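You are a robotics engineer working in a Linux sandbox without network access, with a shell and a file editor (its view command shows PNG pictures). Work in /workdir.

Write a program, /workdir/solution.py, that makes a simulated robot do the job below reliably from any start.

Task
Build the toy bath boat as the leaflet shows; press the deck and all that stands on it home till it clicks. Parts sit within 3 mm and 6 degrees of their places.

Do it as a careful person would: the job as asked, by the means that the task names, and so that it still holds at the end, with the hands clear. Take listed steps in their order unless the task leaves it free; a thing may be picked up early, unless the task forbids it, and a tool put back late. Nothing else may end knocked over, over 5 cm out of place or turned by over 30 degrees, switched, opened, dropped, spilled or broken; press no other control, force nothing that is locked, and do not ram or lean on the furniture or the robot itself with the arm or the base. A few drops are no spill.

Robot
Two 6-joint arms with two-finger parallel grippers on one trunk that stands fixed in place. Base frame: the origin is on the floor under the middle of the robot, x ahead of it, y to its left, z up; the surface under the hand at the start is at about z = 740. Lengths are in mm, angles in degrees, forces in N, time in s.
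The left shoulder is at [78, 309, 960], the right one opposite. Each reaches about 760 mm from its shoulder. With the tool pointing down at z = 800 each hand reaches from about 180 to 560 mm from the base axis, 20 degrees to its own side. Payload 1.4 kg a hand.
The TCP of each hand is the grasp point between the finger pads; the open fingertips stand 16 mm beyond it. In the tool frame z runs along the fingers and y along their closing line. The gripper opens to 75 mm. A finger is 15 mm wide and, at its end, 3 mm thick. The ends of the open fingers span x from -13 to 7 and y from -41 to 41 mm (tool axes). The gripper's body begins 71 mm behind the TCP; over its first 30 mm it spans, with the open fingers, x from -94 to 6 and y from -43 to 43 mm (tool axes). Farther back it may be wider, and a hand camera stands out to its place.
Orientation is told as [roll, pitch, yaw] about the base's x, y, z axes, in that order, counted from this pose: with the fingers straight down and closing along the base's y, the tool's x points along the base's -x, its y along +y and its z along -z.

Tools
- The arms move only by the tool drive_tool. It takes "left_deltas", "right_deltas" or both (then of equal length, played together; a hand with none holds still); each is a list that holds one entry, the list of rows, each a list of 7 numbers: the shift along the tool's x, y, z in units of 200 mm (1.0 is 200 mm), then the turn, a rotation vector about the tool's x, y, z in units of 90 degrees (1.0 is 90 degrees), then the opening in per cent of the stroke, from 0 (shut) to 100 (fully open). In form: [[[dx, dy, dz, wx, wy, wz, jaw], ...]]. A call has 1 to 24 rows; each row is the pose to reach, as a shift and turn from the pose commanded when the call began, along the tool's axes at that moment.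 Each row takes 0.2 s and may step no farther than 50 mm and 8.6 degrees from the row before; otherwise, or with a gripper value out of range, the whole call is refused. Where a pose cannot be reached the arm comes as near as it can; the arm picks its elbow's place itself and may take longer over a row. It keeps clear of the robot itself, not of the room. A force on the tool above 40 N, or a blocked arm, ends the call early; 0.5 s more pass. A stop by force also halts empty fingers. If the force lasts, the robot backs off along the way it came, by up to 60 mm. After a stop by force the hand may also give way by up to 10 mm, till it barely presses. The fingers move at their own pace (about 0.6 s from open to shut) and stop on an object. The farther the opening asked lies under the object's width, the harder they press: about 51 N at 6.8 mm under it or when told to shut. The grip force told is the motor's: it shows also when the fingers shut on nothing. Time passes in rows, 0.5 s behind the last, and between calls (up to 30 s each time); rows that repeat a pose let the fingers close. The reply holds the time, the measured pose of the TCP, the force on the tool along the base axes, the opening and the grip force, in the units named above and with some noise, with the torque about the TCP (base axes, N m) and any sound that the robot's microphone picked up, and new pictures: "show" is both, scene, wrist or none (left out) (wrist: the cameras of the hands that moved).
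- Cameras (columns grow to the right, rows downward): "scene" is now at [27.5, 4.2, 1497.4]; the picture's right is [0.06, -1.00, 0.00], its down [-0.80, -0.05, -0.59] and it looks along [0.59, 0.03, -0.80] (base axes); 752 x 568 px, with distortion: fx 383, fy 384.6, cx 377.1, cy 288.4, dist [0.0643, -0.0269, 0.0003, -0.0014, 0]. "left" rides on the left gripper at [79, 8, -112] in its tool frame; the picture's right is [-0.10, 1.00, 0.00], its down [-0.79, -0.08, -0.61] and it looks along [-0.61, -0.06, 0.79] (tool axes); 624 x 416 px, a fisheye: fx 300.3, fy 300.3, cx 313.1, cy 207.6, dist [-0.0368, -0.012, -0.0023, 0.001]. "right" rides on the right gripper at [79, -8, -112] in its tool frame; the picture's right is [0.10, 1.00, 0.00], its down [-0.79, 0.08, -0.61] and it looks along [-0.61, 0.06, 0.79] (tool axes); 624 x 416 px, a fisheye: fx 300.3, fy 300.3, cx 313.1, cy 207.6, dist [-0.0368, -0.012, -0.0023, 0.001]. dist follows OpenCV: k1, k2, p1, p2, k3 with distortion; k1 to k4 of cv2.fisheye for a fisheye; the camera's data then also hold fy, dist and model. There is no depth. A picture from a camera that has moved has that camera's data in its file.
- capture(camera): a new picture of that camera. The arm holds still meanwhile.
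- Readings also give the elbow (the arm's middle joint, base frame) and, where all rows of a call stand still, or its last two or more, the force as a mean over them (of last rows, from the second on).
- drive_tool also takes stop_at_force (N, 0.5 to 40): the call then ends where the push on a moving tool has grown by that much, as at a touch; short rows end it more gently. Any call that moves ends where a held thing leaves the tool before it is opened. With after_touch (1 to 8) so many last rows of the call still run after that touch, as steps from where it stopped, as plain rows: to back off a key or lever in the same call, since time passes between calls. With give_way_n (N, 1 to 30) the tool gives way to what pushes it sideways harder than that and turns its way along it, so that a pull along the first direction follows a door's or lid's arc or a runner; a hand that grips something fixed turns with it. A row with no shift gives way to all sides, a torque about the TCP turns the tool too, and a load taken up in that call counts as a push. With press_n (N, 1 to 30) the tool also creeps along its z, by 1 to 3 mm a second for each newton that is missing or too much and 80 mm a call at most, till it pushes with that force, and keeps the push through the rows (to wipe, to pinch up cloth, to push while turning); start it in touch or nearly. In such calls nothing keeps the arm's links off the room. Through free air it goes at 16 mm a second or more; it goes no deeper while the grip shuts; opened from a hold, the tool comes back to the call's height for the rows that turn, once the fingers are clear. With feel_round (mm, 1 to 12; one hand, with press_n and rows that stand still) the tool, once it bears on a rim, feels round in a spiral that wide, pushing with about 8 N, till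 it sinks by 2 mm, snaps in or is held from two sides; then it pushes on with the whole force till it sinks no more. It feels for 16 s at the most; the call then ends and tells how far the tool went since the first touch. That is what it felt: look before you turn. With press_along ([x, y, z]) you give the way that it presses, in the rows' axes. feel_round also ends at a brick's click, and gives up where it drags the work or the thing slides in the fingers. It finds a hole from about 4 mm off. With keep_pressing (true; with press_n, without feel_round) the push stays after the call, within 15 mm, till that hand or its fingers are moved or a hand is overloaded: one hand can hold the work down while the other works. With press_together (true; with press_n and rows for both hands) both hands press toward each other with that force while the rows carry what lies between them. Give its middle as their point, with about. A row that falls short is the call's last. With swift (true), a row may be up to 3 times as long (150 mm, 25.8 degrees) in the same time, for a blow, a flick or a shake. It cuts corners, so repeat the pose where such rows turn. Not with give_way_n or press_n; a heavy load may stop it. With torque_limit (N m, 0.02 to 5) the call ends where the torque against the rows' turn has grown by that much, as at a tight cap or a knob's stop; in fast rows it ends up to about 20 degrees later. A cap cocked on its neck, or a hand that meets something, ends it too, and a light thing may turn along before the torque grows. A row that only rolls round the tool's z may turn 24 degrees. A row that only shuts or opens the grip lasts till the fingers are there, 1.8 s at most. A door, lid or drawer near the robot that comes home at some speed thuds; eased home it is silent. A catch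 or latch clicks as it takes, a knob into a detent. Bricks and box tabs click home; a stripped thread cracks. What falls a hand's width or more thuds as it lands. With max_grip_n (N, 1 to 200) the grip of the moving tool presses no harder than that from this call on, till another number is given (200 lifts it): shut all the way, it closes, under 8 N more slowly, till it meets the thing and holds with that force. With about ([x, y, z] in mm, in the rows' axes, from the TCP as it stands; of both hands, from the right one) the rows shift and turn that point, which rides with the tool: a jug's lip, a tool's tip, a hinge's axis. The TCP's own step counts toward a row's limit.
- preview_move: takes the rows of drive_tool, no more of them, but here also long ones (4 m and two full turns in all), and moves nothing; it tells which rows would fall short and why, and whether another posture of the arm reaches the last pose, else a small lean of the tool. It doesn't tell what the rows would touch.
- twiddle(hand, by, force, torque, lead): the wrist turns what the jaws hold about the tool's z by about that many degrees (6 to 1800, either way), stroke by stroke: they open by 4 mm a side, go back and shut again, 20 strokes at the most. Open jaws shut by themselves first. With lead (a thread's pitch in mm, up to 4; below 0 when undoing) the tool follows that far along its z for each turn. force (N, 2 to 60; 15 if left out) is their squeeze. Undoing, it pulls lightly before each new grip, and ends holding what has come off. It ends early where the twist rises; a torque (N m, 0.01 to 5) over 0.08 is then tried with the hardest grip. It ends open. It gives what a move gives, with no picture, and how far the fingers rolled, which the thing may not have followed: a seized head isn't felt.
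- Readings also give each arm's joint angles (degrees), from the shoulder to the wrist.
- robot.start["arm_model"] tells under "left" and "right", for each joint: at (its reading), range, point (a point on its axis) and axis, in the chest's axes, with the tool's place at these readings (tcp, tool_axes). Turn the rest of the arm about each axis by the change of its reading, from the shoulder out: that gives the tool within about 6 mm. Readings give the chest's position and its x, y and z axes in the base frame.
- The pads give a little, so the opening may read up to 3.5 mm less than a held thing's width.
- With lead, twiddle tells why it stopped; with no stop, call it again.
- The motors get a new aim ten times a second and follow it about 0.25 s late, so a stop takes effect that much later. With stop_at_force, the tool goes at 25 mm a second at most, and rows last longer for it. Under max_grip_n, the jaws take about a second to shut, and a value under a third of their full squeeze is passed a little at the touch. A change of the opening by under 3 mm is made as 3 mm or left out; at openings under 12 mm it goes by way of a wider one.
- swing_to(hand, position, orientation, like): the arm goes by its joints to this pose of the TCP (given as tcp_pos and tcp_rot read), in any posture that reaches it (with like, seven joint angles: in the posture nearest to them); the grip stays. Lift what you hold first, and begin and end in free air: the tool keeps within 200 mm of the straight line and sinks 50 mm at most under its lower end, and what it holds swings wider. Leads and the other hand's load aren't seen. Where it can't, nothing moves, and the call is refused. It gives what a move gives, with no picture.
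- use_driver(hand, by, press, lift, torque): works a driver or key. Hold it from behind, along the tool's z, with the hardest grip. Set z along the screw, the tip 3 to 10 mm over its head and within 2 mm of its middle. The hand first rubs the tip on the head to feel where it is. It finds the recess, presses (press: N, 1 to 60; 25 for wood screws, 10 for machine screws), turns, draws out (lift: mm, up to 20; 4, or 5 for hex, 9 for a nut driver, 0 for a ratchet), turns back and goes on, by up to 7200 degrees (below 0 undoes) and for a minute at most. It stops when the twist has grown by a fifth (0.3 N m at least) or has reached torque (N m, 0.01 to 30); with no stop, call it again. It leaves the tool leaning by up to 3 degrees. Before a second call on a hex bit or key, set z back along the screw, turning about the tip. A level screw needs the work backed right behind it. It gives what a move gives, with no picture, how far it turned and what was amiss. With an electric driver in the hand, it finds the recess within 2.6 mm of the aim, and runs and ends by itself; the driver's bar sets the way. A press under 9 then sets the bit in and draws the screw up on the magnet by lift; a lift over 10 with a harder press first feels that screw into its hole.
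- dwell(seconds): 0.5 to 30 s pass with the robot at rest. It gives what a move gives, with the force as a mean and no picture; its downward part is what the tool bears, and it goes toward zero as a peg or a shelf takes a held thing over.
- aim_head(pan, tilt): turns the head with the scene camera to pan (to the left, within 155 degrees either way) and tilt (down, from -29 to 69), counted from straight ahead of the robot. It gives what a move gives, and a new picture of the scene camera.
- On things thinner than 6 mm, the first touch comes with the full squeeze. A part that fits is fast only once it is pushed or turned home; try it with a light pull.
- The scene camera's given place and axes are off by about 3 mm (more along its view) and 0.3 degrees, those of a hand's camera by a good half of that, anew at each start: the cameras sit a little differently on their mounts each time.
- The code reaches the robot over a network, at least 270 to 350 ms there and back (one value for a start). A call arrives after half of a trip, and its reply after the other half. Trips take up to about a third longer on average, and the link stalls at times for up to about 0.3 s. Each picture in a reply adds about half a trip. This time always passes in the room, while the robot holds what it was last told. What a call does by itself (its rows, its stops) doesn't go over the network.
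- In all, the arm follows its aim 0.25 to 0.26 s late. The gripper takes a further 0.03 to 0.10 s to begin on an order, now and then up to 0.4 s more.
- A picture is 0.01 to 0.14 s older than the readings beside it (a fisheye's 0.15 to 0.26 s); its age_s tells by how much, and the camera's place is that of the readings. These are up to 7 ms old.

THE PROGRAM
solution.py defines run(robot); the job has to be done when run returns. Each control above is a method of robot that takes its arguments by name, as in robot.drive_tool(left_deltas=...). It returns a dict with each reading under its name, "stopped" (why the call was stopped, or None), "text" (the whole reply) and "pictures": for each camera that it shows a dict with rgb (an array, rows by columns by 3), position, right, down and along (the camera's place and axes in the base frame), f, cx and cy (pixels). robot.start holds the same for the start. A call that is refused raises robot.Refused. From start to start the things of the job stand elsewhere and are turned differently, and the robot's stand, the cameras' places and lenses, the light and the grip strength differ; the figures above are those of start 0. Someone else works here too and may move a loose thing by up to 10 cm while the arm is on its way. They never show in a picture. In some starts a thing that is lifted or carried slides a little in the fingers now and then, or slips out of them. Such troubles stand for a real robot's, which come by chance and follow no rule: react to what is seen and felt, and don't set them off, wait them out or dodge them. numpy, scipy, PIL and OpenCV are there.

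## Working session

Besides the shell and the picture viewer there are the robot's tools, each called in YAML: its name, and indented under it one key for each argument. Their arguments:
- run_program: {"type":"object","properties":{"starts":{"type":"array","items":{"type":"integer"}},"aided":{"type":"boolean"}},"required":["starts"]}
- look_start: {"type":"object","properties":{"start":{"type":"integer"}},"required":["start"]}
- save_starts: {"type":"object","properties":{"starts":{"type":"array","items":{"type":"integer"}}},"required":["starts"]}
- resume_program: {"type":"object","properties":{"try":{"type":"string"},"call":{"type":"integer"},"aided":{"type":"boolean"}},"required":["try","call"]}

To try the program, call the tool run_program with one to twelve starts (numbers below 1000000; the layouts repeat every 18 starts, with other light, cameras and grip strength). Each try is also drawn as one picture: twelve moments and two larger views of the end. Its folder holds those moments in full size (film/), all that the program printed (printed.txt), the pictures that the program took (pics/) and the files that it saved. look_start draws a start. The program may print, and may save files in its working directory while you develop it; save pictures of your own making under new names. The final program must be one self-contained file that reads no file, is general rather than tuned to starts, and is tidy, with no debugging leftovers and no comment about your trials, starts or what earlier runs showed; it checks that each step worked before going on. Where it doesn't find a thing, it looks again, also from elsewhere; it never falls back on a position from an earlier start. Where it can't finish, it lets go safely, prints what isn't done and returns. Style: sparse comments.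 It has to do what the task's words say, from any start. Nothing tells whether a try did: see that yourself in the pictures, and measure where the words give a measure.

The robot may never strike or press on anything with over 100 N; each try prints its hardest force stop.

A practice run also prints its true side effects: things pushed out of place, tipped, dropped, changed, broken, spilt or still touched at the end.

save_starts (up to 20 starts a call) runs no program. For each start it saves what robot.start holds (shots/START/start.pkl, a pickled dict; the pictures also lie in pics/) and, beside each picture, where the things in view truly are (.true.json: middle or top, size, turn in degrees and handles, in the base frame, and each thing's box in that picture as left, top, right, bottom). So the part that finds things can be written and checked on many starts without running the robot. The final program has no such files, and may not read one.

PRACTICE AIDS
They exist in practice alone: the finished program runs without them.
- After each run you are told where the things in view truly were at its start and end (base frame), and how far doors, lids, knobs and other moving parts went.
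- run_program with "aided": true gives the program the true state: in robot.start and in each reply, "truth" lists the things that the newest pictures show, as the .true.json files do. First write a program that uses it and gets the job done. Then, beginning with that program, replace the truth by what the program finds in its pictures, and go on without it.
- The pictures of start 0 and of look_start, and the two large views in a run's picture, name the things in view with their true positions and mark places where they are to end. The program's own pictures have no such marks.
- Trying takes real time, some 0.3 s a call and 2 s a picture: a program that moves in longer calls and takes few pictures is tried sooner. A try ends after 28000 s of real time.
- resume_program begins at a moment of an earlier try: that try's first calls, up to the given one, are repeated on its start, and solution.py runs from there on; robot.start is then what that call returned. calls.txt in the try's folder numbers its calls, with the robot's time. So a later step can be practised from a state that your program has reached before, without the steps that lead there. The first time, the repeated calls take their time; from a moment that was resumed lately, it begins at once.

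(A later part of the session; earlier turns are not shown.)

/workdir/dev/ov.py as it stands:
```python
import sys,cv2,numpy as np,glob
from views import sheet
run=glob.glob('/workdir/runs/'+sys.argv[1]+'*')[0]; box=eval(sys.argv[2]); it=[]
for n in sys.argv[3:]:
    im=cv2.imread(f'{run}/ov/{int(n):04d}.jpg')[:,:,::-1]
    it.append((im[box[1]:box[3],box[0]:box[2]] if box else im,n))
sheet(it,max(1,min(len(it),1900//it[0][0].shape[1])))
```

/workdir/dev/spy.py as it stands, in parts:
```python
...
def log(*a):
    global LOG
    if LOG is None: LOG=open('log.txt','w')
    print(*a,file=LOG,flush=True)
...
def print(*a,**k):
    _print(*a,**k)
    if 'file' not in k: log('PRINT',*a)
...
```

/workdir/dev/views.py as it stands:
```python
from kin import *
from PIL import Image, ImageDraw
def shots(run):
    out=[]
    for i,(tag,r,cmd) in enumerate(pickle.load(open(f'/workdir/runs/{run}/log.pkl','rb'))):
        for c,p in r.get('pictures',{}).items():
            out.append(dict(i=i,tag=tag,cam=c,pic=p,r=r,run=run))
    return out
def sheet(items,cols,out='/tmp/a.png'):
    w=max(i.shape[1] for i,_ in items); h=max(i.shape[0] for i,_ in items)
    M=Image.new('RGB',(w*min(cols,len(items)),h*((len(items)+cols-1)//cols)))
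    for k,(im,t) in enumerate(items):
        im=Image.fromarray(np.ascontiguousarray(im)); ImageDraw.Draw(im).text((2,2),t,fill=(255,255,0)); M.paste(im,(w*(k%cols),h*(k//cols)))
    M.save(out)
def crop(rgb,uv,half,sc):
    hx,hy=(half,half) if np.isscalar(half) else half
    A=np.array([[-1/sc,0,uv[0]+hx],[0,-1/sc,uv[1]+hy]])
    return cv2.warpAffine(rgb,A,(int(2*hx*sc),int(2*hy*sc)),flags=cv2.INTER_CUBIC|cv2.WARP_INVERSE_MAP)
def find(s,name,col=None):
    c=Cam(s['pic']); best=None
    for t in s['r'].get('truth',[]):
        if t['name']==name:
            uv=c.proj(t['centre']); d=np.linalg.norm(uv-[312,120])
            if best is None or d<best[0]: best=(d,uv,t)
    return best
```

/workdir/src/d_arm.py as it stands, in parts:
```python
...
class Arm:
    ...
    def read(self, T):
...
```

View /tmp/a.png

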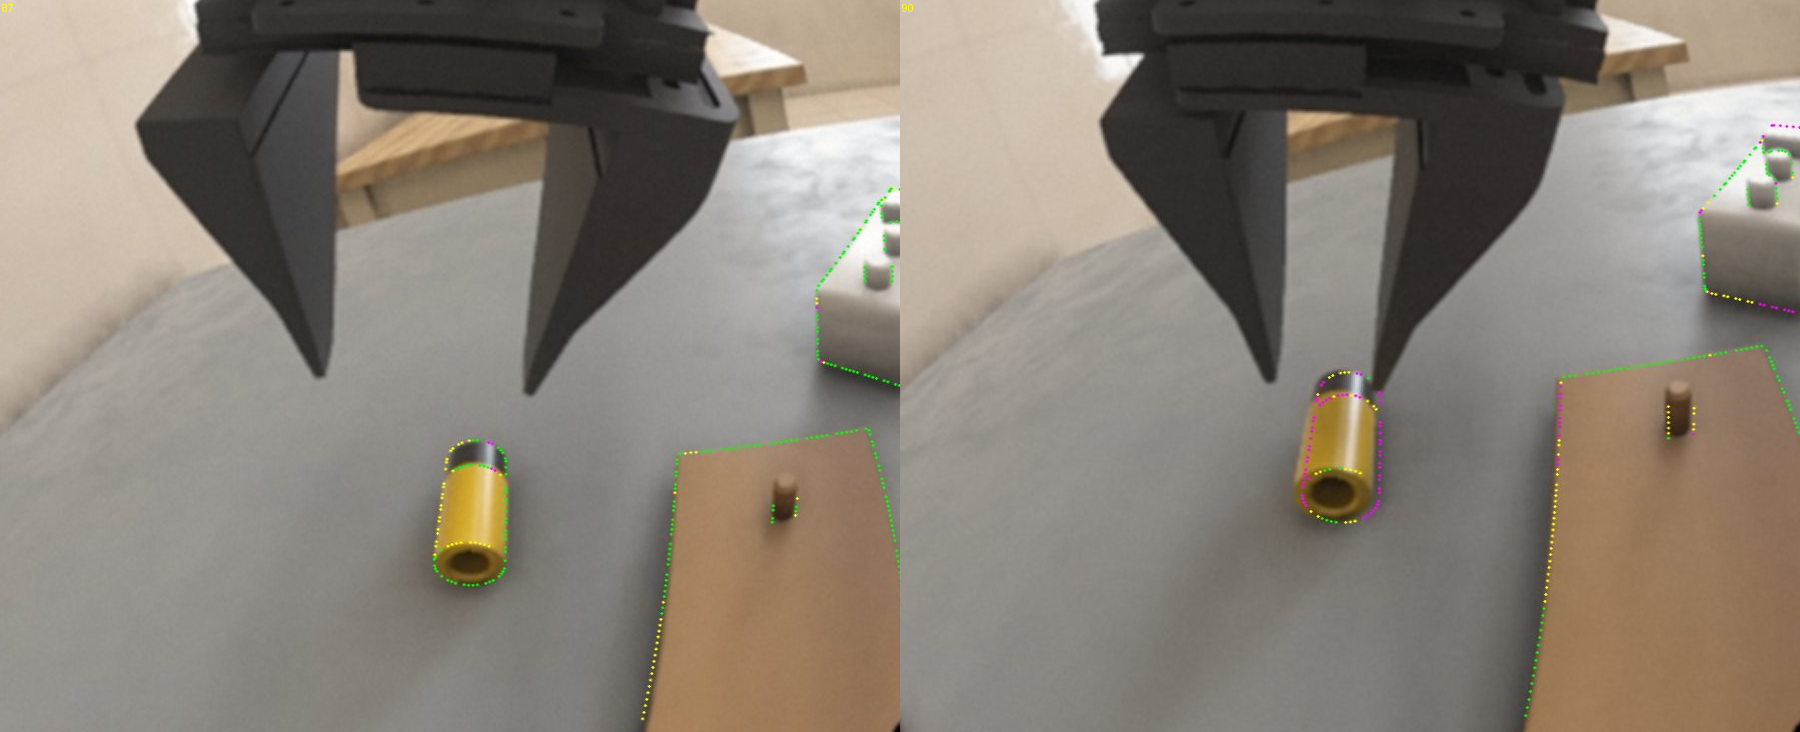

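```bash
cd /workdir && grep -h "DONE" runs/016_start*/log.txt | awk '{n=$2; if($3!="support"){n=$2" "$3; v=$5} else v=$4; a[n]=a[n] sprintf(" %.2f",v)} END{for(k in a) print k,a[k]}'; for s in 8 2; do grep -B1 "DONE axle" runs/016_start$s/log.txt | cut -c1-150; grep -B1 "DONE deck" runs/016_start$s/log.txt | cut -c1-150; done
```

```text
ballast  0.87 0.76 0.87 0.91 0.68 0.67
pennant  0.85 1.00 0.88
fore stack  0.74 0.77 0.71
cabin  0.80 0.87 0.83 0.85
axle  0.28 0.53 0.51 0.62 0.55 0.58
lower ring  0.96 0.95 0.96 0.94
port bollard  0.76 0.80 0.72 0.75 0.75 0.76
deck  0.93 0.74 0.89 0.84 0.83 0.86
mast  0.83 0.83 0.82
aft stack  0.79 0.79 0.73 0.59
upper ring  0.81 0.89 0.80 0.86
starboard bollard  0.75 0.82 0.77 0.78
roof  0.91 0.92 0.88
wheelhouse  0.82 0.84 0.89
beacon  0.99 0.96 0.99
  look 215 hand hull=0.8 
DONE axle support 0.5766414660591778  true-est [-1.3 -1.3  0.1] tilt 1 yaw 1.0/1 hull  true-est [-1.  -1.3  0.1] tilt 0 yaw -179.0/-180
  look 286 hand axle=0.3 
DONE deck support 0.8577493596561332  true-est [ 0.2 -1.2 -0.3] tilt 0 yaw 180.0/179 hull  true-est [-0.1 -1.3  0.1] tilt 0 yaw 179.0/179
  look 231 hand hull=0.7 stac=0.0 
DONE axle support 0.6161018174675731  true-est [-4.8 -0.2 -0.2] tilt 6 yaw 179.0/-0 hull  true-est [-5.4 -0.1 -0.1] tilt 0 yaw 179.0/179
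  look 277 hand axle=0.3 whee=0.3 
DONE deck support 0.8391438684995418  true-est [-5.3 -0.1 -0.3] tilt 0 yaw 180.0/179 hull  true-est [-5.3 -0.3 -0.1] tilt 0 yaw 180.0/179
```

```bash
cd /workdir/dev && python ov.py 016_start8 250,200,1000,700 215 286; grep -E "DONE (axle|ballast|deck|lower|upper)" ../runs/016_start*/log.txt | sed 's/support [0-9.]*//; s/.*start//' | cut -c1-170 | sort -k2,2 -s | awk 'NR<=18'
```

```text
0/log.txt:DONE axle   true-est [-5.7 -3.8  0.3] tilt 10 yaw -180.0/0 hull  true-est [-6.2 -2.7  0.2] tilt 0 yaw -180.0/-180
10/log.txt:DONE axle   true-est [-2.1 -0.5 -0.1] tilt 11 yaw 180.0/180 hull  true-est [-1.2 -0.   0. ] tilt 0 yaw 180.0/180
11/log.txt:DONE axle   true-est [-1.8  0.  -0.1] tilt 12 yaw -180.0/0 hull  true-est [-1.6  0.9 -0. ] tilt 0 yaw -180.0/-180
2/log.txt:DONE axle   true-est [-4.8 -0.2 -0.2] tilt 6 yaw 179.0/-0 hull  true-est [-5.4 -0.1 -0.1] tilt 0 yaw 179.0/179
3/log.txt:DONE axle   true-est [ 1.1 -0.3 -0. ] tilt 4 yaw -179.0/1 hull  true-est [ 0.5 -0.4  0. ] tilt 0 yaw -179.0/-180
8/log.txt:DONE axle   true-est [-1.3 -1.3  0.1] tilt 1 yaw 1.0/1 hull  true-est [-1.  -1.3  0.1] tilt 0 yaw -179.0/-180
0/log.txt:DONE ballast   true-est [-5.9 -1.6  0.6] tilt 0 yaw 180.0/1 hull  true-est [-5.9 -2.   0.1] tilt 0 yaw -179.0/-180
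10/log.txt:DONE ballast   true-est [-1.5  0.6  0.5] tilt 0 yaw 179.0/180 hull  true-est [-1.1  0.   0. ] tilt 0 yaw 180.0/180
11/log.txt:DONE ballast   true-est [-1.1  1.2  0.6] tilt 0 yaw -180.0/-179 hull  true-est [-1.   1.3  0.2] tilt 0 yaw -180.0/-180
2/log.txt:DONE ballast   true-est [-5.4  0.4  0.5] tilt 0 yaw 0.0/-1 hull  true-est [-5.3  0.   0.1] tilt 0 yaw -180.0/180
3/log.txt:DONE ballast   true-est [ 0.1 -0.8  0.5] tilt 0 yaw 0.0/-0 hull  true-est [ 0.7 -0.3  0.1] tilt 0 yaw -179.0/-180
8/log.txt:DONE ballast   true-est [-0.1 -1.1  0.5] tilt 0 yaw -179.0/-179 hull  true-est [-0.1 -1.4  0.1] tilt 0 yaw -179.0/-179
0/log.txt:DONE deck   true-est [-5.2 -2.4  0.1] tilt 0 yaw 179.0/179 hull  true-est [-5.4 -2.5  0.4] tilt 0 yaw 179.0/179
10/log.txt:DONE deck   true-est [-2.  -0.6  0.1] tilt 0 yaw 179.0/179 hull  true-est [-2.2 -1.2  0.1] tilt 0 yaw 179.0/179
11/log.txt:DONE deck   true-est [-0.5  0.3 -0.3] tilt 0 yaw -180.0/-180 hull  true-est [-0.7  0.2 -0.1] tilt 0 yaw -180.0/-180
2/log.txt:DONE deck   true-est [-5.3 -0.1 -0.3] tilt 0 yaw 180.0/179 hull  true-est [-5.3 -0.3 -0.1] tilt 0 yaw 180.0/179
3/log.txt:DONE deck   true-est [ 0.  -0.4 -0.1] tilt 0 yaw -178.0/-179 hull  true-est [-0.  -0.3 -0. ] tilt 0 yaw -178.0/-179
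8/log.txt:DONE deck   true-est [ 0.2 -1.2 -0.3] tilt 0 yaw 180.0/179 hull  true-est [-0.1 -1.3  0.1] tilt 0 yaw 179.0/179
```

View /tmp/a.png

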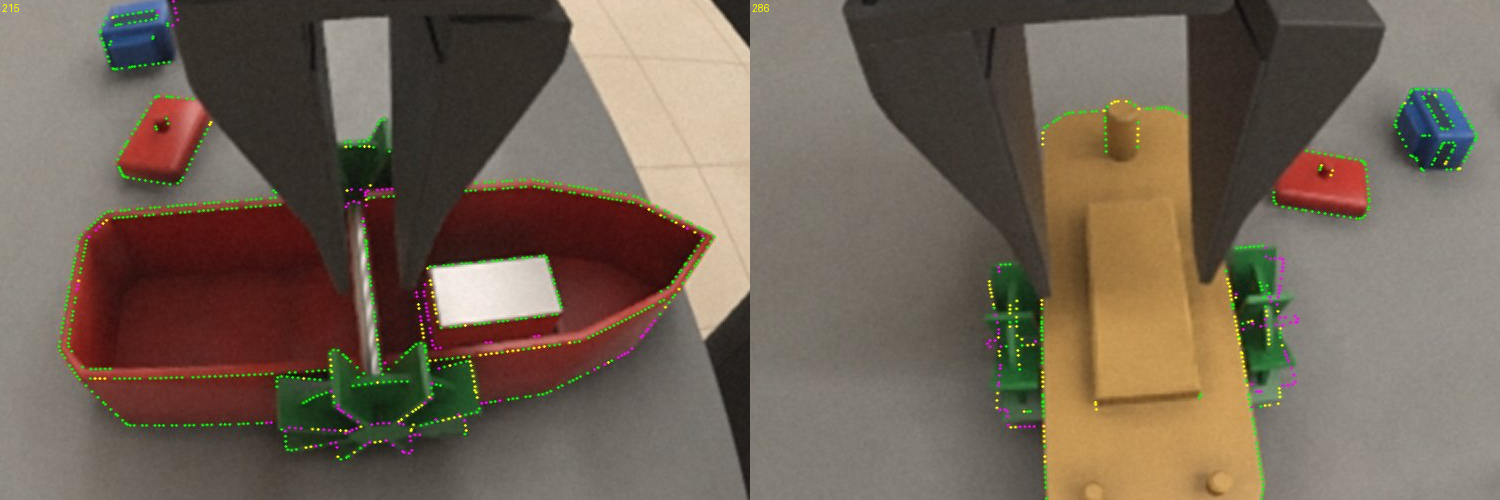

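```bash
cd /workdir && cat > dev/stats.py <<'E'
import sys,glob,re,collections
for run in sorted(glob.glob(f'/workdir/runs/{sys.argv[1]}_start*'),key=lambda r:int(r.split('start')[1])):
    out=[]; name=None; snap=False; tries=0; f=0; ev=[]
    try: L=open(run+'/log.txt').read().split('\n')
    except: continue
    for l in L:
        if l.startswith('FIT'): name=l[4:]; tries=0; f=0
        elif l.startswith('PICK'): name=None
        elif l.startswith('  lower') and name: tries+=1
        elif l.startswith('  press') and name: f=max(f,float(l.split()[2]))
        elif l.startswith('DONE'):
            if f>8 or tries>1: out.append(f"{name.split()[-1][:4]}{f:.0f}"+('x%d'%tries if tries>1 else ''))
            name=None
        elif l.startswith('PRINT') and 'built' not in l: ev.append(l[6:].replace('Setback: ','')[:70])
        elif '!!' in l and "None ['heard: snap']" not in l: ev.append(l.strip()[:90])
        elif l.startswith('RESULT'): ev.append(l)
    print(run.split('_')[-1],' '.join(out),f'picks {sum(l.startswith("PICK") for l in L)}',*[f'\n     {e}'+(f' x{n}' if n>1 else '') for e,n in collections.Counter(ev).items()])
E
python dev/stats.py 016
```

```text
start0 deck24x2 boll18 picks 13 
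     the hull is not where it was x6 
     Not fitted: starboard bollard, lower ring, upper ring, cabin, aft stac
start2 axle8x2 deck24 boll18 boll18 cabi18 stac24 stac24 whee30 roof24 beac18 mast24 penn12 picks 29 
     the beacon is not where it seemed 
     the hull is not where it was x2 
     !! call 697 None ['the right wrist leant on something, up to 4 N']
start3 deck18 boll18 cabi30 stac18 picks 61 
     the fore stack does not come to stand within reach x6 
     Not fitted: fore stack, wheelhouse, roof, beacon, mast, pennant
start8 deck18 boll12 picks 14 
     the hull is not where it was x5 
     the bollard is not where it was 
     Not fitted: starboard bollard, lower ring, upper ring, cabin, aft stac
start10 deck18 boll12 cabi24 stac18 stac30 whee30 roof18 beac12 mast30 penn12 picks 33 
     the cabin does not come to stand within reach
start11 deck24 boll18 boll18 cabi18 stac24 stac12 roof18 beac18 mast24 penn12 picks 26
```

```bash
cd /workdir && grep -B12 -A6 "call 697" runs/016_start2/log.txt | cut -c1-330; grep -B3 -A22 "FIT deck" runs/016_start0/log.txt | cut -c1-200 | grep -E "lower|press|look|settle"; grep -A14 "FIT axle" runs/016_start2/log.txt | cut -c1-200 | grep -E "lower|press|look|settle"
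```

```text
INSPECT stack call 670 [350.4 162.  748.9]
  look 672 hand hull=0.9 axle=0.2 boll=0.5 boll=0.1 whee=0.1 
  found 672 stack [350.6 161.9 748.9] up [ 1.   0.1 -0. ] support 0.7  true-est [-5.6  0.1  0.1] tilt 90 yaw 120.0/-60
PICK stack call 672 t=1163.5 right at[350.6 161.9 748.9] z-axis[ 0.6  0.4 -0.7] q[ 64.  49.  98.  -6. 113.  25.] hold(0, 0, 35) pad(0.4, 0.0, 10.5) open 30.0 -> [350. 160. 740.] up[0. 0. 1.] q[  74.   68.   63.   41.  134. -102.]
  look 677 hand hull=0.1 axle=0.1 whee=0.3 
  settle 679 miss 1.5
  look 680 hand hull=0.3 axle=0.1 deck=0.4 whee=0.4 mast=0.5 
  settle 683 miss 0.9
  look 686 hand hull=0.3 axle=0.1 deck=0.3 stac*=0.8 whee=0.2 mast=0.5  held [ 1.   0.2 -0.1 -0.3 -0.3 -0.1] sd[0.7 0.3 0.9 0.5 0.4 0.5] true-est [-6.5 -0.4  0.2] tilt 90 yaw 120.0/-62
  width 16.8
  look 690 hand hull=0.8 axle=0.2 boll=0.4 boll=0.3 stac*=0.5  held [ 1.   0.2 -0.  -0.2 -0.2 -0.1] sd[0.7 0.2 0.8 0.5 0.4 0.5] true-est [-6.2 -0.2 -1.2] tilt 1 yaw -176.0/165
  settle 692 miss 1.2
   !! call 697 None ['the right wrist leant on something, up to 4 N']
  lower 697 left 3.2 F[0.9 2.4 0.7] lead[-2.8 -4.1 -9.4] 
  look 700 hand hull=0.9 axle=0.1 boll=0.4 boll=0.3 
INSPECT stack call 700 [352.5 162.9 760. ]
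  look 703 hand axle=0.4 whee=0.4 
  found 703 stack [353.6 163.6 760. ] up [0. 0. 1.] support 0.91  true-est [-6.6 -1.6 -0. ] tilt 0 yaw -176.0/165
PICK stack call 703 t=1228.8 left at[353.6 163.6 760. ] z-axis[-0. -0. -1.] q[ 24.  35. 108.  38.  90.   9.] hold(0, 0, 35) pad(0.0, 0.0, 5.5) open 30.0 -> [373.1   4.7 815.3] up[0. 0. 1.] q[40. 48. 66. 67. 90. 40.]
  settle 241 miss 0.5
  look 244 hand hull=0.9 deck*=0.9  held [ 0.7 -0.3  0.5  0.2  0.2 -0. ] sd[0.3 0.1 0.2 0.4 0.3 0.1] true-est [-6.  -4.3  0.1] tilt 0 yaw 120.0/120
  look 248 hand hull=0.8 deck*=1.0 whee=0.2  held [ 0.7 -0.2  0.5  0.1  0.1 -0.1] sd[0.3 0.1 0.2 0.3 0.2 0.1] true-est [-6.  -2.3 -0.6] tilt 1 yaw -179.0/-179
  look 250 hand hull=1.0 deck*=0.9 whee=0.1  held [ 0.8 -0.2  0.5  0.1  0.1 -0. ] sd[0.2 0.1 0.2 0.3 0.2 0.1] true-est [-6.  -3.3 -1.3] tilt 1 yaw -180.0/-180
  settle 255 miss 1.9
  look 256 hand axle=0.2 deck*=1.0 whee=0.2  held [ 0.9 -0.2  0.5  0.   0.1 -0. ] sd[0.2 0.1 0.2 0.2 0.2 0.1] true-est [-5.5 -2.3 -0.9] tilt 1 yaw -180.0/-180
  settle 266 miss 1.9
  lower 268 left 15.6 F[-1.2  0.   7.9] lead[  6.3  -4.8 -19.5] at[ 0.8 -0.4 14.  -0.1 -0.2  0. ]
  press 269 6 F[ 4.4 -3.3  5.3] lead[ -1.3   4.2 -16. ] at[ 0.3 -1.5 14.5 -0.6 -0.1 -0.1]
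  press 270 12 F[-2.3  0.8  9.8] lead[ -1.6   6.6 -28.9] at[ 0.3 -5.4 12.5 -1.9  0.1  0. ]
  press 271 1.0 F[-2.   2.5  0.4] lead[-0.4  1.3 -5.1] at[ 0.  -4.7 15.  -1.8  0.1 -0.2]
  look 274 hand hull=0.8 axle=0.3 deck*=1.0 whee=0.2  held [ 0.9 -0.1  0.5 -0.   0.1 -0. ] sd[0.2 0.1 0.1 0.2 0.1 0.1] true-est [-6.  -1.6 -1.1] tilt 1 yaw 180.0/180
  look 276 hand hull=0.9 axle=0.2 deck*=0.9 whee=0.2  held [ 0.9 -0.1  0.5  0.   0.1 -0. ] sd[0.2 0.1 0.1 0.2 0.1 0.1] true-est [-5.8 -2.9 -0.6] tilt 1 yaw 180.0/180
  settle 279 miss 0.4
  look 280 hand axle=0.2 deck*=0.9 whee=0.2  held [ 0.9 -0.1  0.5 -0.   0.1 -0. ] sd[0.2 0.1 0.1 0.2 0.1 0.1] true-est [-5.8 -1.8 -0.6] tilt 0 yaw -180.0/-180
  settle 284 miss 0.4
  lower 292 left 4.5 F[ 3.5 -2.2  4.8] lead[ -1.2   2.7 -10.6] at[ 0.3  0.5  3.   0.3 -0.1  0.1]
  press 293 6 F[ 1.4 -0.9  5.8] lead[ -1.5   5.  -15.1] at[-0.2 -0.1  2.6  0.1 -0.1  0.1]
  press 294 12 F[ 2.  -1.8 12.6] lead[ -2.3  11.3 -29.9] at[ 0.2 -0.2  1.7 -0.  -0.1 -0. ]
  press 295 18 F[-1.3  1.1 16.2] lead[ -4.7  17.4 -44.6] at[ 0.2 -0.3  0.7 -0.2 -0.1 -0. ]
  press 296 24 F[-1.6  0.4 22.6] lead[ -7.3  23.3 -58.8] at[-0.1 -0.8 -0.8 -0.4 -0.1 -0.1]
  press 297 1.0 F[ 1.9 -2.5  1.1] lead[-1.3  2.4 -5.5] at[-1.2  1.   2.1 -0.  -0.1 -0.1]
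  look 300 hand axle=0.2 whee=0.2 
  look 182 hand hull=0.8 axle*=0.8  held [ 2.   0.  -0.1 -0.1  0.2 -0. ] sd[0.1 0.1 0.3 0.2 0.2 0.2] true-est [-5.4  0.2 -2. ] tilt 0 yaw -180.0/0
  settle 187 miss 9.6
  look 188 hand hull=0.1 ball=0.0 axle*=0.7  held [ 2.   0.1 -0.   0.4  1.1 -0.2] sd[0.2 0.1 0.4 0.2 0.3 0.2] true-est [-5.1  0.3 -0.4] tilt 3 yaw -180.0/0
  settle 198 miss 8.1
  lower 200 left 33.7 F[-1.9  2.1 10. ] lead[ -4.2 -16.6 -32.1] at[-1.8 -7.6 32.2 -2.7  0.4  0.2]
  press 201 4 F[-0.6  0.   4. ] lead[ -3.4  -0.1 -11.1] at[-2.6 -8.5 33.5 -2.9  0.6  0.2]
  press 202 8 F[0.2 0.4 7.2] lead[ -5.6   1.  -18.6] at[-2.5 -8.9 32.6 -2.9  0.6  0.2]
  press 203 1.0 F[-0.5  0.4 -0.3] lead[-1.   0.1 -3.8] at[-2.8 -8.9 33.9 -2.9  0.7  0.2]
  look 206 hand hull=0.8 axle*=0.8  held [ 2.   0.1  0.   0.6  2.3 -0.1] sd[0.2 0.1 0.4 0.2 0.3 0.2] true-est [-5.3 -0.1 -0.9] tilt 3 yaw -180.0/-0
  settle 209 miss 0.7
  look 210 hand hull=0.8 axle*=0.6  held [ 2.1  0.2 -0.1  0.7  2.4 -0.1] sd[0.2 0.1 0.3 0.2 0.2 0.2] true-est [-5.6 -0.2 -1. ] tilt 0 yaw 179.0/-1
  settle 213 miss 0.1
  lower 225 left 2.1 F[-1.5  0.3  3.7] lead[-0.5 -0.4 -9.5] at[ 0.1 -0.3  0.6 -0.2 -0.1 -0. ]
  press 226 4 F[ 0.2 -0.8  4. ] lead[-3.7  2.5 -9.5] at[ 0.2 -0.3  0.7 -0.1 -0.1 -0. ]
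```

```bash
cd /workdir && wc -l src/* && ls dev runs | head -80
```

```text
   159 src/a_geometry.py
   216 src/b_shapes.py
   306 src/c_vision.py
   147 src/d_arm.py
   149 src/e_parts.py
   189 src/f_find.py
   218 src/g_rig.py
   227 src/h_plan.py
   102 src/i_scout.py
   272 src/j_job.py
  1985 total
dev:
__pycache__
all.sh
ba.py
data.py
dims.json
draw.py
ed.py
errfit.py
exp1.py
exp2.py
exp3.py
exp4.py
exp5.py
exp6.py
fake.py
geo.py
grip.json
grip.py
kin.py
kin0.py
lib.py
loc.py
models.py
mont.py
mv.py
old_vision.py
oldlib.py
ov
ov.py
spy.py
state
stats.py
t1.py
t10.py
t11.py
t12.py
t13.py
t14.py
t15.py
t2.py
t20.py
t21.py
t22.py
t23.py
t24.py
t25.py
t26.py
t3.py
t4.py
t5.py
t6.py
t7.py
t8.py
t9.py
truth.py
views.py

runs:
002_start3
003_start6
004_start10
004_start16
005_start1
006_start1
007_start1
008_start1
009_start10
010_start10
011_start0
011_start1
011_start2
011_start3
011_start4
011_start5
011_start6
011_start7
011_start8
012_start10
012_start11
```

```bash
cd /workdir && cat src/j_job.py
```

```text
# ---------------------------------------------------------------- the job

SITES = [(328, y) for y in (0, 50, -50, 100, -100, 150, -150, 200, -200)]
BERTH = np.array([(x, y) for x in range(-115, 116, 10) for y in range(-45, 46, 15)], float)
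# How freely a fitted part lies in its place.
PLAY = collections.defaultdict(lambda: spread(0.25, 0.25, 0.3, 0.3, 0.3, 0.5), {
    "ballast": spread(0.7, 0.7, 0.3, 0.3, 0.3, 2), "axle": spread(0.8, 1.5, 0.3, 0.3, 8, 1.5), "ring": spread(0.6, 0.6, 0.3, 0.5, 0.5, 1),
    "mast": spread(0.25, 0.25, 0.3, 0.5, 0.5, 0.5), "pennant": spread(0.25, 0.25, 0.3, 0.5, 0.5, 4)})
OFFSETS = ((0, 0), (0, 0), (1.2, 0), (-1.2, 0), (0, 1.2), (0, -1.2))
GIVE = 0.15


class Job:
    def __init__(self, robot):
        self.rig = Rig(robot)
        self.planner = Planner(self.rig)
        self.scout = Scout(self.rig, self.planner)
        self.fitted, self.site, self.shaken = {}, None, False

    def seat(self, name):
        return self.fitted[STEPS[name].on].T @ pose(STEPS[name].place)

    def berth(self):
        """The strip of table that the boat and the fingers beside it need."""
        return apply(self.rig.hull.T if self.fitted else self.site, np.c_[BERTH, np.zeros(len(BERTH))])[:, :2]

    def prepare(self):
        """Finds the parts and, from how each hand's camera sees them, the errors of the arms."""
        rig = self.rig
        for arm in rig.arms:
            rig.calibrate_mount(arm)
        rig.note(rig.robot.aim_head(pan=0, tilt=56))
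        self.scout.overview()
        for arm in rig.arms:
            rig.look(arm)
            rig.travel(arm, pose((330, 250 * arm.side, 930), TOOL_DOWN))
            rig.look(arm)

    def sight(self, arm, part):
        view = self.rig.look(arm)
        if self.rig.belied(part):
            raise Setback(f"the {part.kind} is not where it was")
        return view

    def pick(self, part, move):
        rig, arm, g = self.rig, move.arm, move.grasp
        grazing = g.pad in CORNERS

        def tool(height):
            return shifted(part.T @ g.T, UP * height)

        arm.jaw = max(move.opening, 50)
        rig.travel(arm, tool(HOVER))
        part.frame.loosen(on_table(1.0, 1.5))
        self.sight(arm, part)
        arm.jaw = move.opening
        rig.glide(arm, tool(18))
        rig.settle(arm, tool(18), 1.5, tries=2)
        view = self.sight(arm, part)
        if part.kind == "wheelhouse" and part.upright:
            self.scout.check_window(view, part)
        rig.glide(arm, tool(4 if grazing else 1.5), 6)
        rig.settle(arm, tool(3 if grazing else 0), 0.8, height=0.8)
        if grazing:
            rig.lower(arm, tool(-1.5))
        before = part.T
        rig.set_jaws(arm, 0.0, GENTLE if grazing else FIRM)
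        if not -5 < arm.width - g.hold.width < 2:
            rig.set_jaws(arm, move.opening)
            raise Setback(f"the jaws missed the {part.kind}")
        inside, round_hold = inv(g.T), g.hold.axis is None
        A, play = lever(inside[:3, 3] - g.pad), spread(2, 0.3, 2, 0.7, 2.5, 0.7)
        play[3:, 3:] += np.outer(inside[:3, 2], inside[:3, 2]) * np.radians(8 * round_hold) ** 2
        part.frame.reset(inside, A @ play @ A.T, arm.hand)
        part.state, part.grasp, part.origin, arm.load = "held", g, apply(before, part.shape.middle), part
        rig.belief.tie(part.frame, before, spread(2.5, 2.5, 0.3, 0.6, 0.6, 3 if round_hold else 6))
        rig.match(rig.view(arm))
        rig.lift(arm)

    def put(self, part, move):
        rig, arm = self.rig, move.arm

        def tool(height):
            return shifted(move.goal, UP * height) @ inv(part.frame.T)

        rig.travel(arm, tool(25))
        rig.look(arm)
        rig.glide(arm, tool(4), 6)
        rig.settle(arm, tool(2.5), 1.5, part.shape.radius, tries=4)
        rig.lower(arm, tool(-2))
        rig.set_jaws(arm, move.release)
        arm.load = None
        part.lay(resting(part.shape, part.shape.toppled(part.T[:3, :3]), part.middle), 1.5, 3)
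        rig.lift(arm)
        rig.look(arm)

    def carry(self, part, move):
        self.pick(part, move)
        self.put(part, move)

    def drag(self, part, arm, T, stroke):
        rig, touch = self.rig, inv(part.T) @ T
        arm.jaw = OPEN
        rig.travel(arm, shifted(T, UP * HOVER))
        self.sight(arm, part)
        rig.glide(arm, shifted(part.T @ touch, UP * 8), 6)
        rig.settle(arm, shifted(part.T @ touch, UP * 5), 1.5, 60, tries=4)
        rig.lower(arm, shifted(part.T @ touch, -UP * 3))
        start, lead = arm.hand.T, np.r_[0, 0, arm.aim[2, 3] - arm.reading[2, 3] - 3]
        rig.drive(arm, [shifted(arm.as_read(step), lead) for step in [start] + between(start, shifted(start, stroke), 3, 5)])
        rig.lift(arm)
        part.state = "lost"
        self.scout.overview()
        if part.state == "lost":
            raise Setback(f"the {part.kind} is out of sight")

    def stage(self, part, seat):
        """Brings a part a step nearer to standing upright within easy reach."""
        planner, berth = self.planner, self.berth()
        part.tried.append(part.T)
        move = planner.staging(part, seat, berth)
        if move:
            return self.carry(part, move)
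        inward = min(((arm.foot - part.middle)[:2] for arm in self.rig.arms), key=np.linalg.norm)
        pull = np.linalg.norm(inward) > 480 and planner.pull(part)
        if pull:
            return self.drag(part, *pull)
        lane = part.middle[:2] + np.linspace((0, 0), unit(inward) * max(0, np.linalg.norm(inward) - 480), 20)
        gaps = {other: distance_from(lane, other) - part.shape.radius for other in planner.others(part)
                if other.state == "loose" and other not in (self.rig.board, *self.fitted.values())}
        for other in sorted((other for other in gaps if gaps[other] < 100), key=gaps.get)[:3]:
            self.scout.inspect(other)
            move = planner.staging(other, seat, np.r_[berth, part.middle[:2] + BERTH, lane])
            if move:
                return self.carry(other, move)
        raise Setback(f"there is no way to take the {part.kind}")

    def moor(self):
        """Sets the hull down where both arms can work on it, bow toward the robot."""
        rig, hull = self.rig, self.scout.find("hull")[0]
        for site in SITES:
            self.site = pose((*site, TABLE), rot("z", 180))
            if rig.board.state == "lost" or distance_from(self.berth(), rig.board) > 45:
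                break
        for part in self.planner.others(hull):
            for _ in range(3):
                if part is not rig.board and part.state == "loose" and distance_from(self.berth(), part) < 20:
                    self.scout.inspect(part)
                    self.stage(part, self.site @ pose((0, 0, 60)))
        for _ in range(8):
            self.scout.inspect(hull)
            if hull.upright and np.linalg.norm(apply(hull.T - self.site, hull.shape.extremes), axis=1).max() < 15:
                self.fitted["hull"] = hull
                return
            move = self.planner.transfer(hull, self.site[None], np.zeros(1))
            if move and hull.origin is None:
                move = cheaper(move, self.planner.staging(hull, self.site, self.berth()[:0]))
            if move:
                self.carry(hull, move)
            else:
                self.stage(hull, self.site)
        raise Setback("the hull does not get to its place")

    def push_home(self, arm, step, height):
        """Presses harder and harder; tells whether the part went home."""
        rig, clicks = self.rig, self.rig.clicks
        rig.lower(arm, shifted(arm.hand.T, -UP * (height() + 1.5)))
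        for force in (6, 12, 18, 24, 30, 35, 39) if step.clicks else (4, 8):
            if rig.clicks > clicks or force > 12 and height() + GIVE * abs(arm.force[2]) > max(4.0, step.entry - 2.5):
                break
            try:
                rig.press(arm, force)
            except Setback:
                break
        down = height() + GIVE * abs(arm.force[2]) < 2.5
        rig.press(arm, 1.0)
        return rig.clicks > clicks if step.clicks else down

    def fit(self, name, part, move):
        rig, arm, step = self.rig, move.arm, STEPS[name]
        alike = inv(self.seat(name)) @ move.goal

        def tool(height, x=0.0, y=0.0):
            return self.seat(name) @ pose((x, y, height)) @ alike @ inv(part.frame.T)

        def height():
            return (inv(self.seat(name)) @ part.T)[2, 3]

        # The deck hides the hull from the hand that carries it, except from the side.
        asides = (55, -55) if name == "deck" else (0,)
        rig.travel(arm, tool(step.entry + 24, 0, asides[0]))
        for x, y in OFFSETS:
            rig.hull.frame.loosen(on_table(1.0, 0.7))
            for aside in asides:
                rig.glide(arm, tool(step.entry + 24, 0, aside))
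                self.sight(arm, rig.hull)
            rig.glide(arm, tool(step.entry + 20))
            rig.glide(arm, tool(step.entry + 5), 6)
            rig.settle(arm, tool(step.entry + 4), 1.0, tries=3)
            self.sight(arm, part)
            rig.settle(arm, tool(step.entry + 2.5, x, y), 0.5, max(25, part.shape.radius / 2), 1.0, 10)
            if self.push_home(arm, step, height):
                break
            rig.glide(arm, shifted(arm.hand.T, UP * (step.entry + 24 - height())), 6)
        else:
            raise Setback(f"the {name} does not go home")
        rig.set_jaws(arm, move.release)
        arm.load = None
        part.frame.reset(pose(step.place), PLAY[part.kind], self.fitted[step.on].frame)
        part.state, self.fitted[name] = "fitted", part
        rig.hull.frame.loosen(on_table(1.5, 1.0))
        rig.lift(arm)
        rig.look(arm)

    def add(self, name):
        """Takes a step of the leaflet."""
        parts = self.scout.find(STEPS[name].kind)
        if self.rig.hull.state == "lost":
            self.scout.find("hull")
        part = min(parts, key=lambda part: np.linalg.norm(part.middle - self.rig.hull.middle))
        for _ in range(8):
            self.scout.inspect(part)
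            move = part.upright and self.planner.fitting(part, self.seat(name))
            if move:
                self.pick(part, move)
                return self.fit(name, part, move)
            self.stage(part, self.seat(name))
        raise Setback(f"the {name} does not come to stand within reach")

    def free_hands(self):
        """Sets down what a hand still holds and takes both hands off the work."""
        rig = self.rig
        for arm in rig.arms:
            part = arm.load
            if part and arm.width < part.grasp.hold.width - 4.5:
                part.lay(part.T, 10, 10)
                arm.load, part.state, part.fallen = None, "lost", True
            if not arm.parked:
                rig.lift(arm, 25)
            if arm.load:
                R = part.shape.toppled(part.T[:3, :3])
                _, release, goal = self.planner.put_down(arm, part, part.grasp, *self.planner.places(part, R, self.berth()))
                if not release:
                    release, goal = part.grasp.hold.width + 7, resting(part.shape, R, part.origin)
                self.put(part, Move(arm, part.grasp, release, release, goal))
            rig.park(arm)

    def attempt(self, action, *arguments):
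        for _ in range(6):
            try:
                if self.shaken:
                    self.free_hands()
                self.shaken = False
                action(*arguments)
                return True
            except (Setback, self.rig.robot.Refused) as trouble:
                print(f"Setback: {trouble}")
                self.shaken = True
        return False


def run(robot):
    job = Job(robot)
    if job.attempt(job.prepare) and job.attempt(job.moor):
        for name in STEPS:
            if not job.attempt(job.add, name):
                break
    job.attempt(job.free_hands)
    missing = [name for name in STEPS if name not in job.fitted]
    print("Not fitted: " + ", ".join(missing) if missing else "The boat is built.")
```

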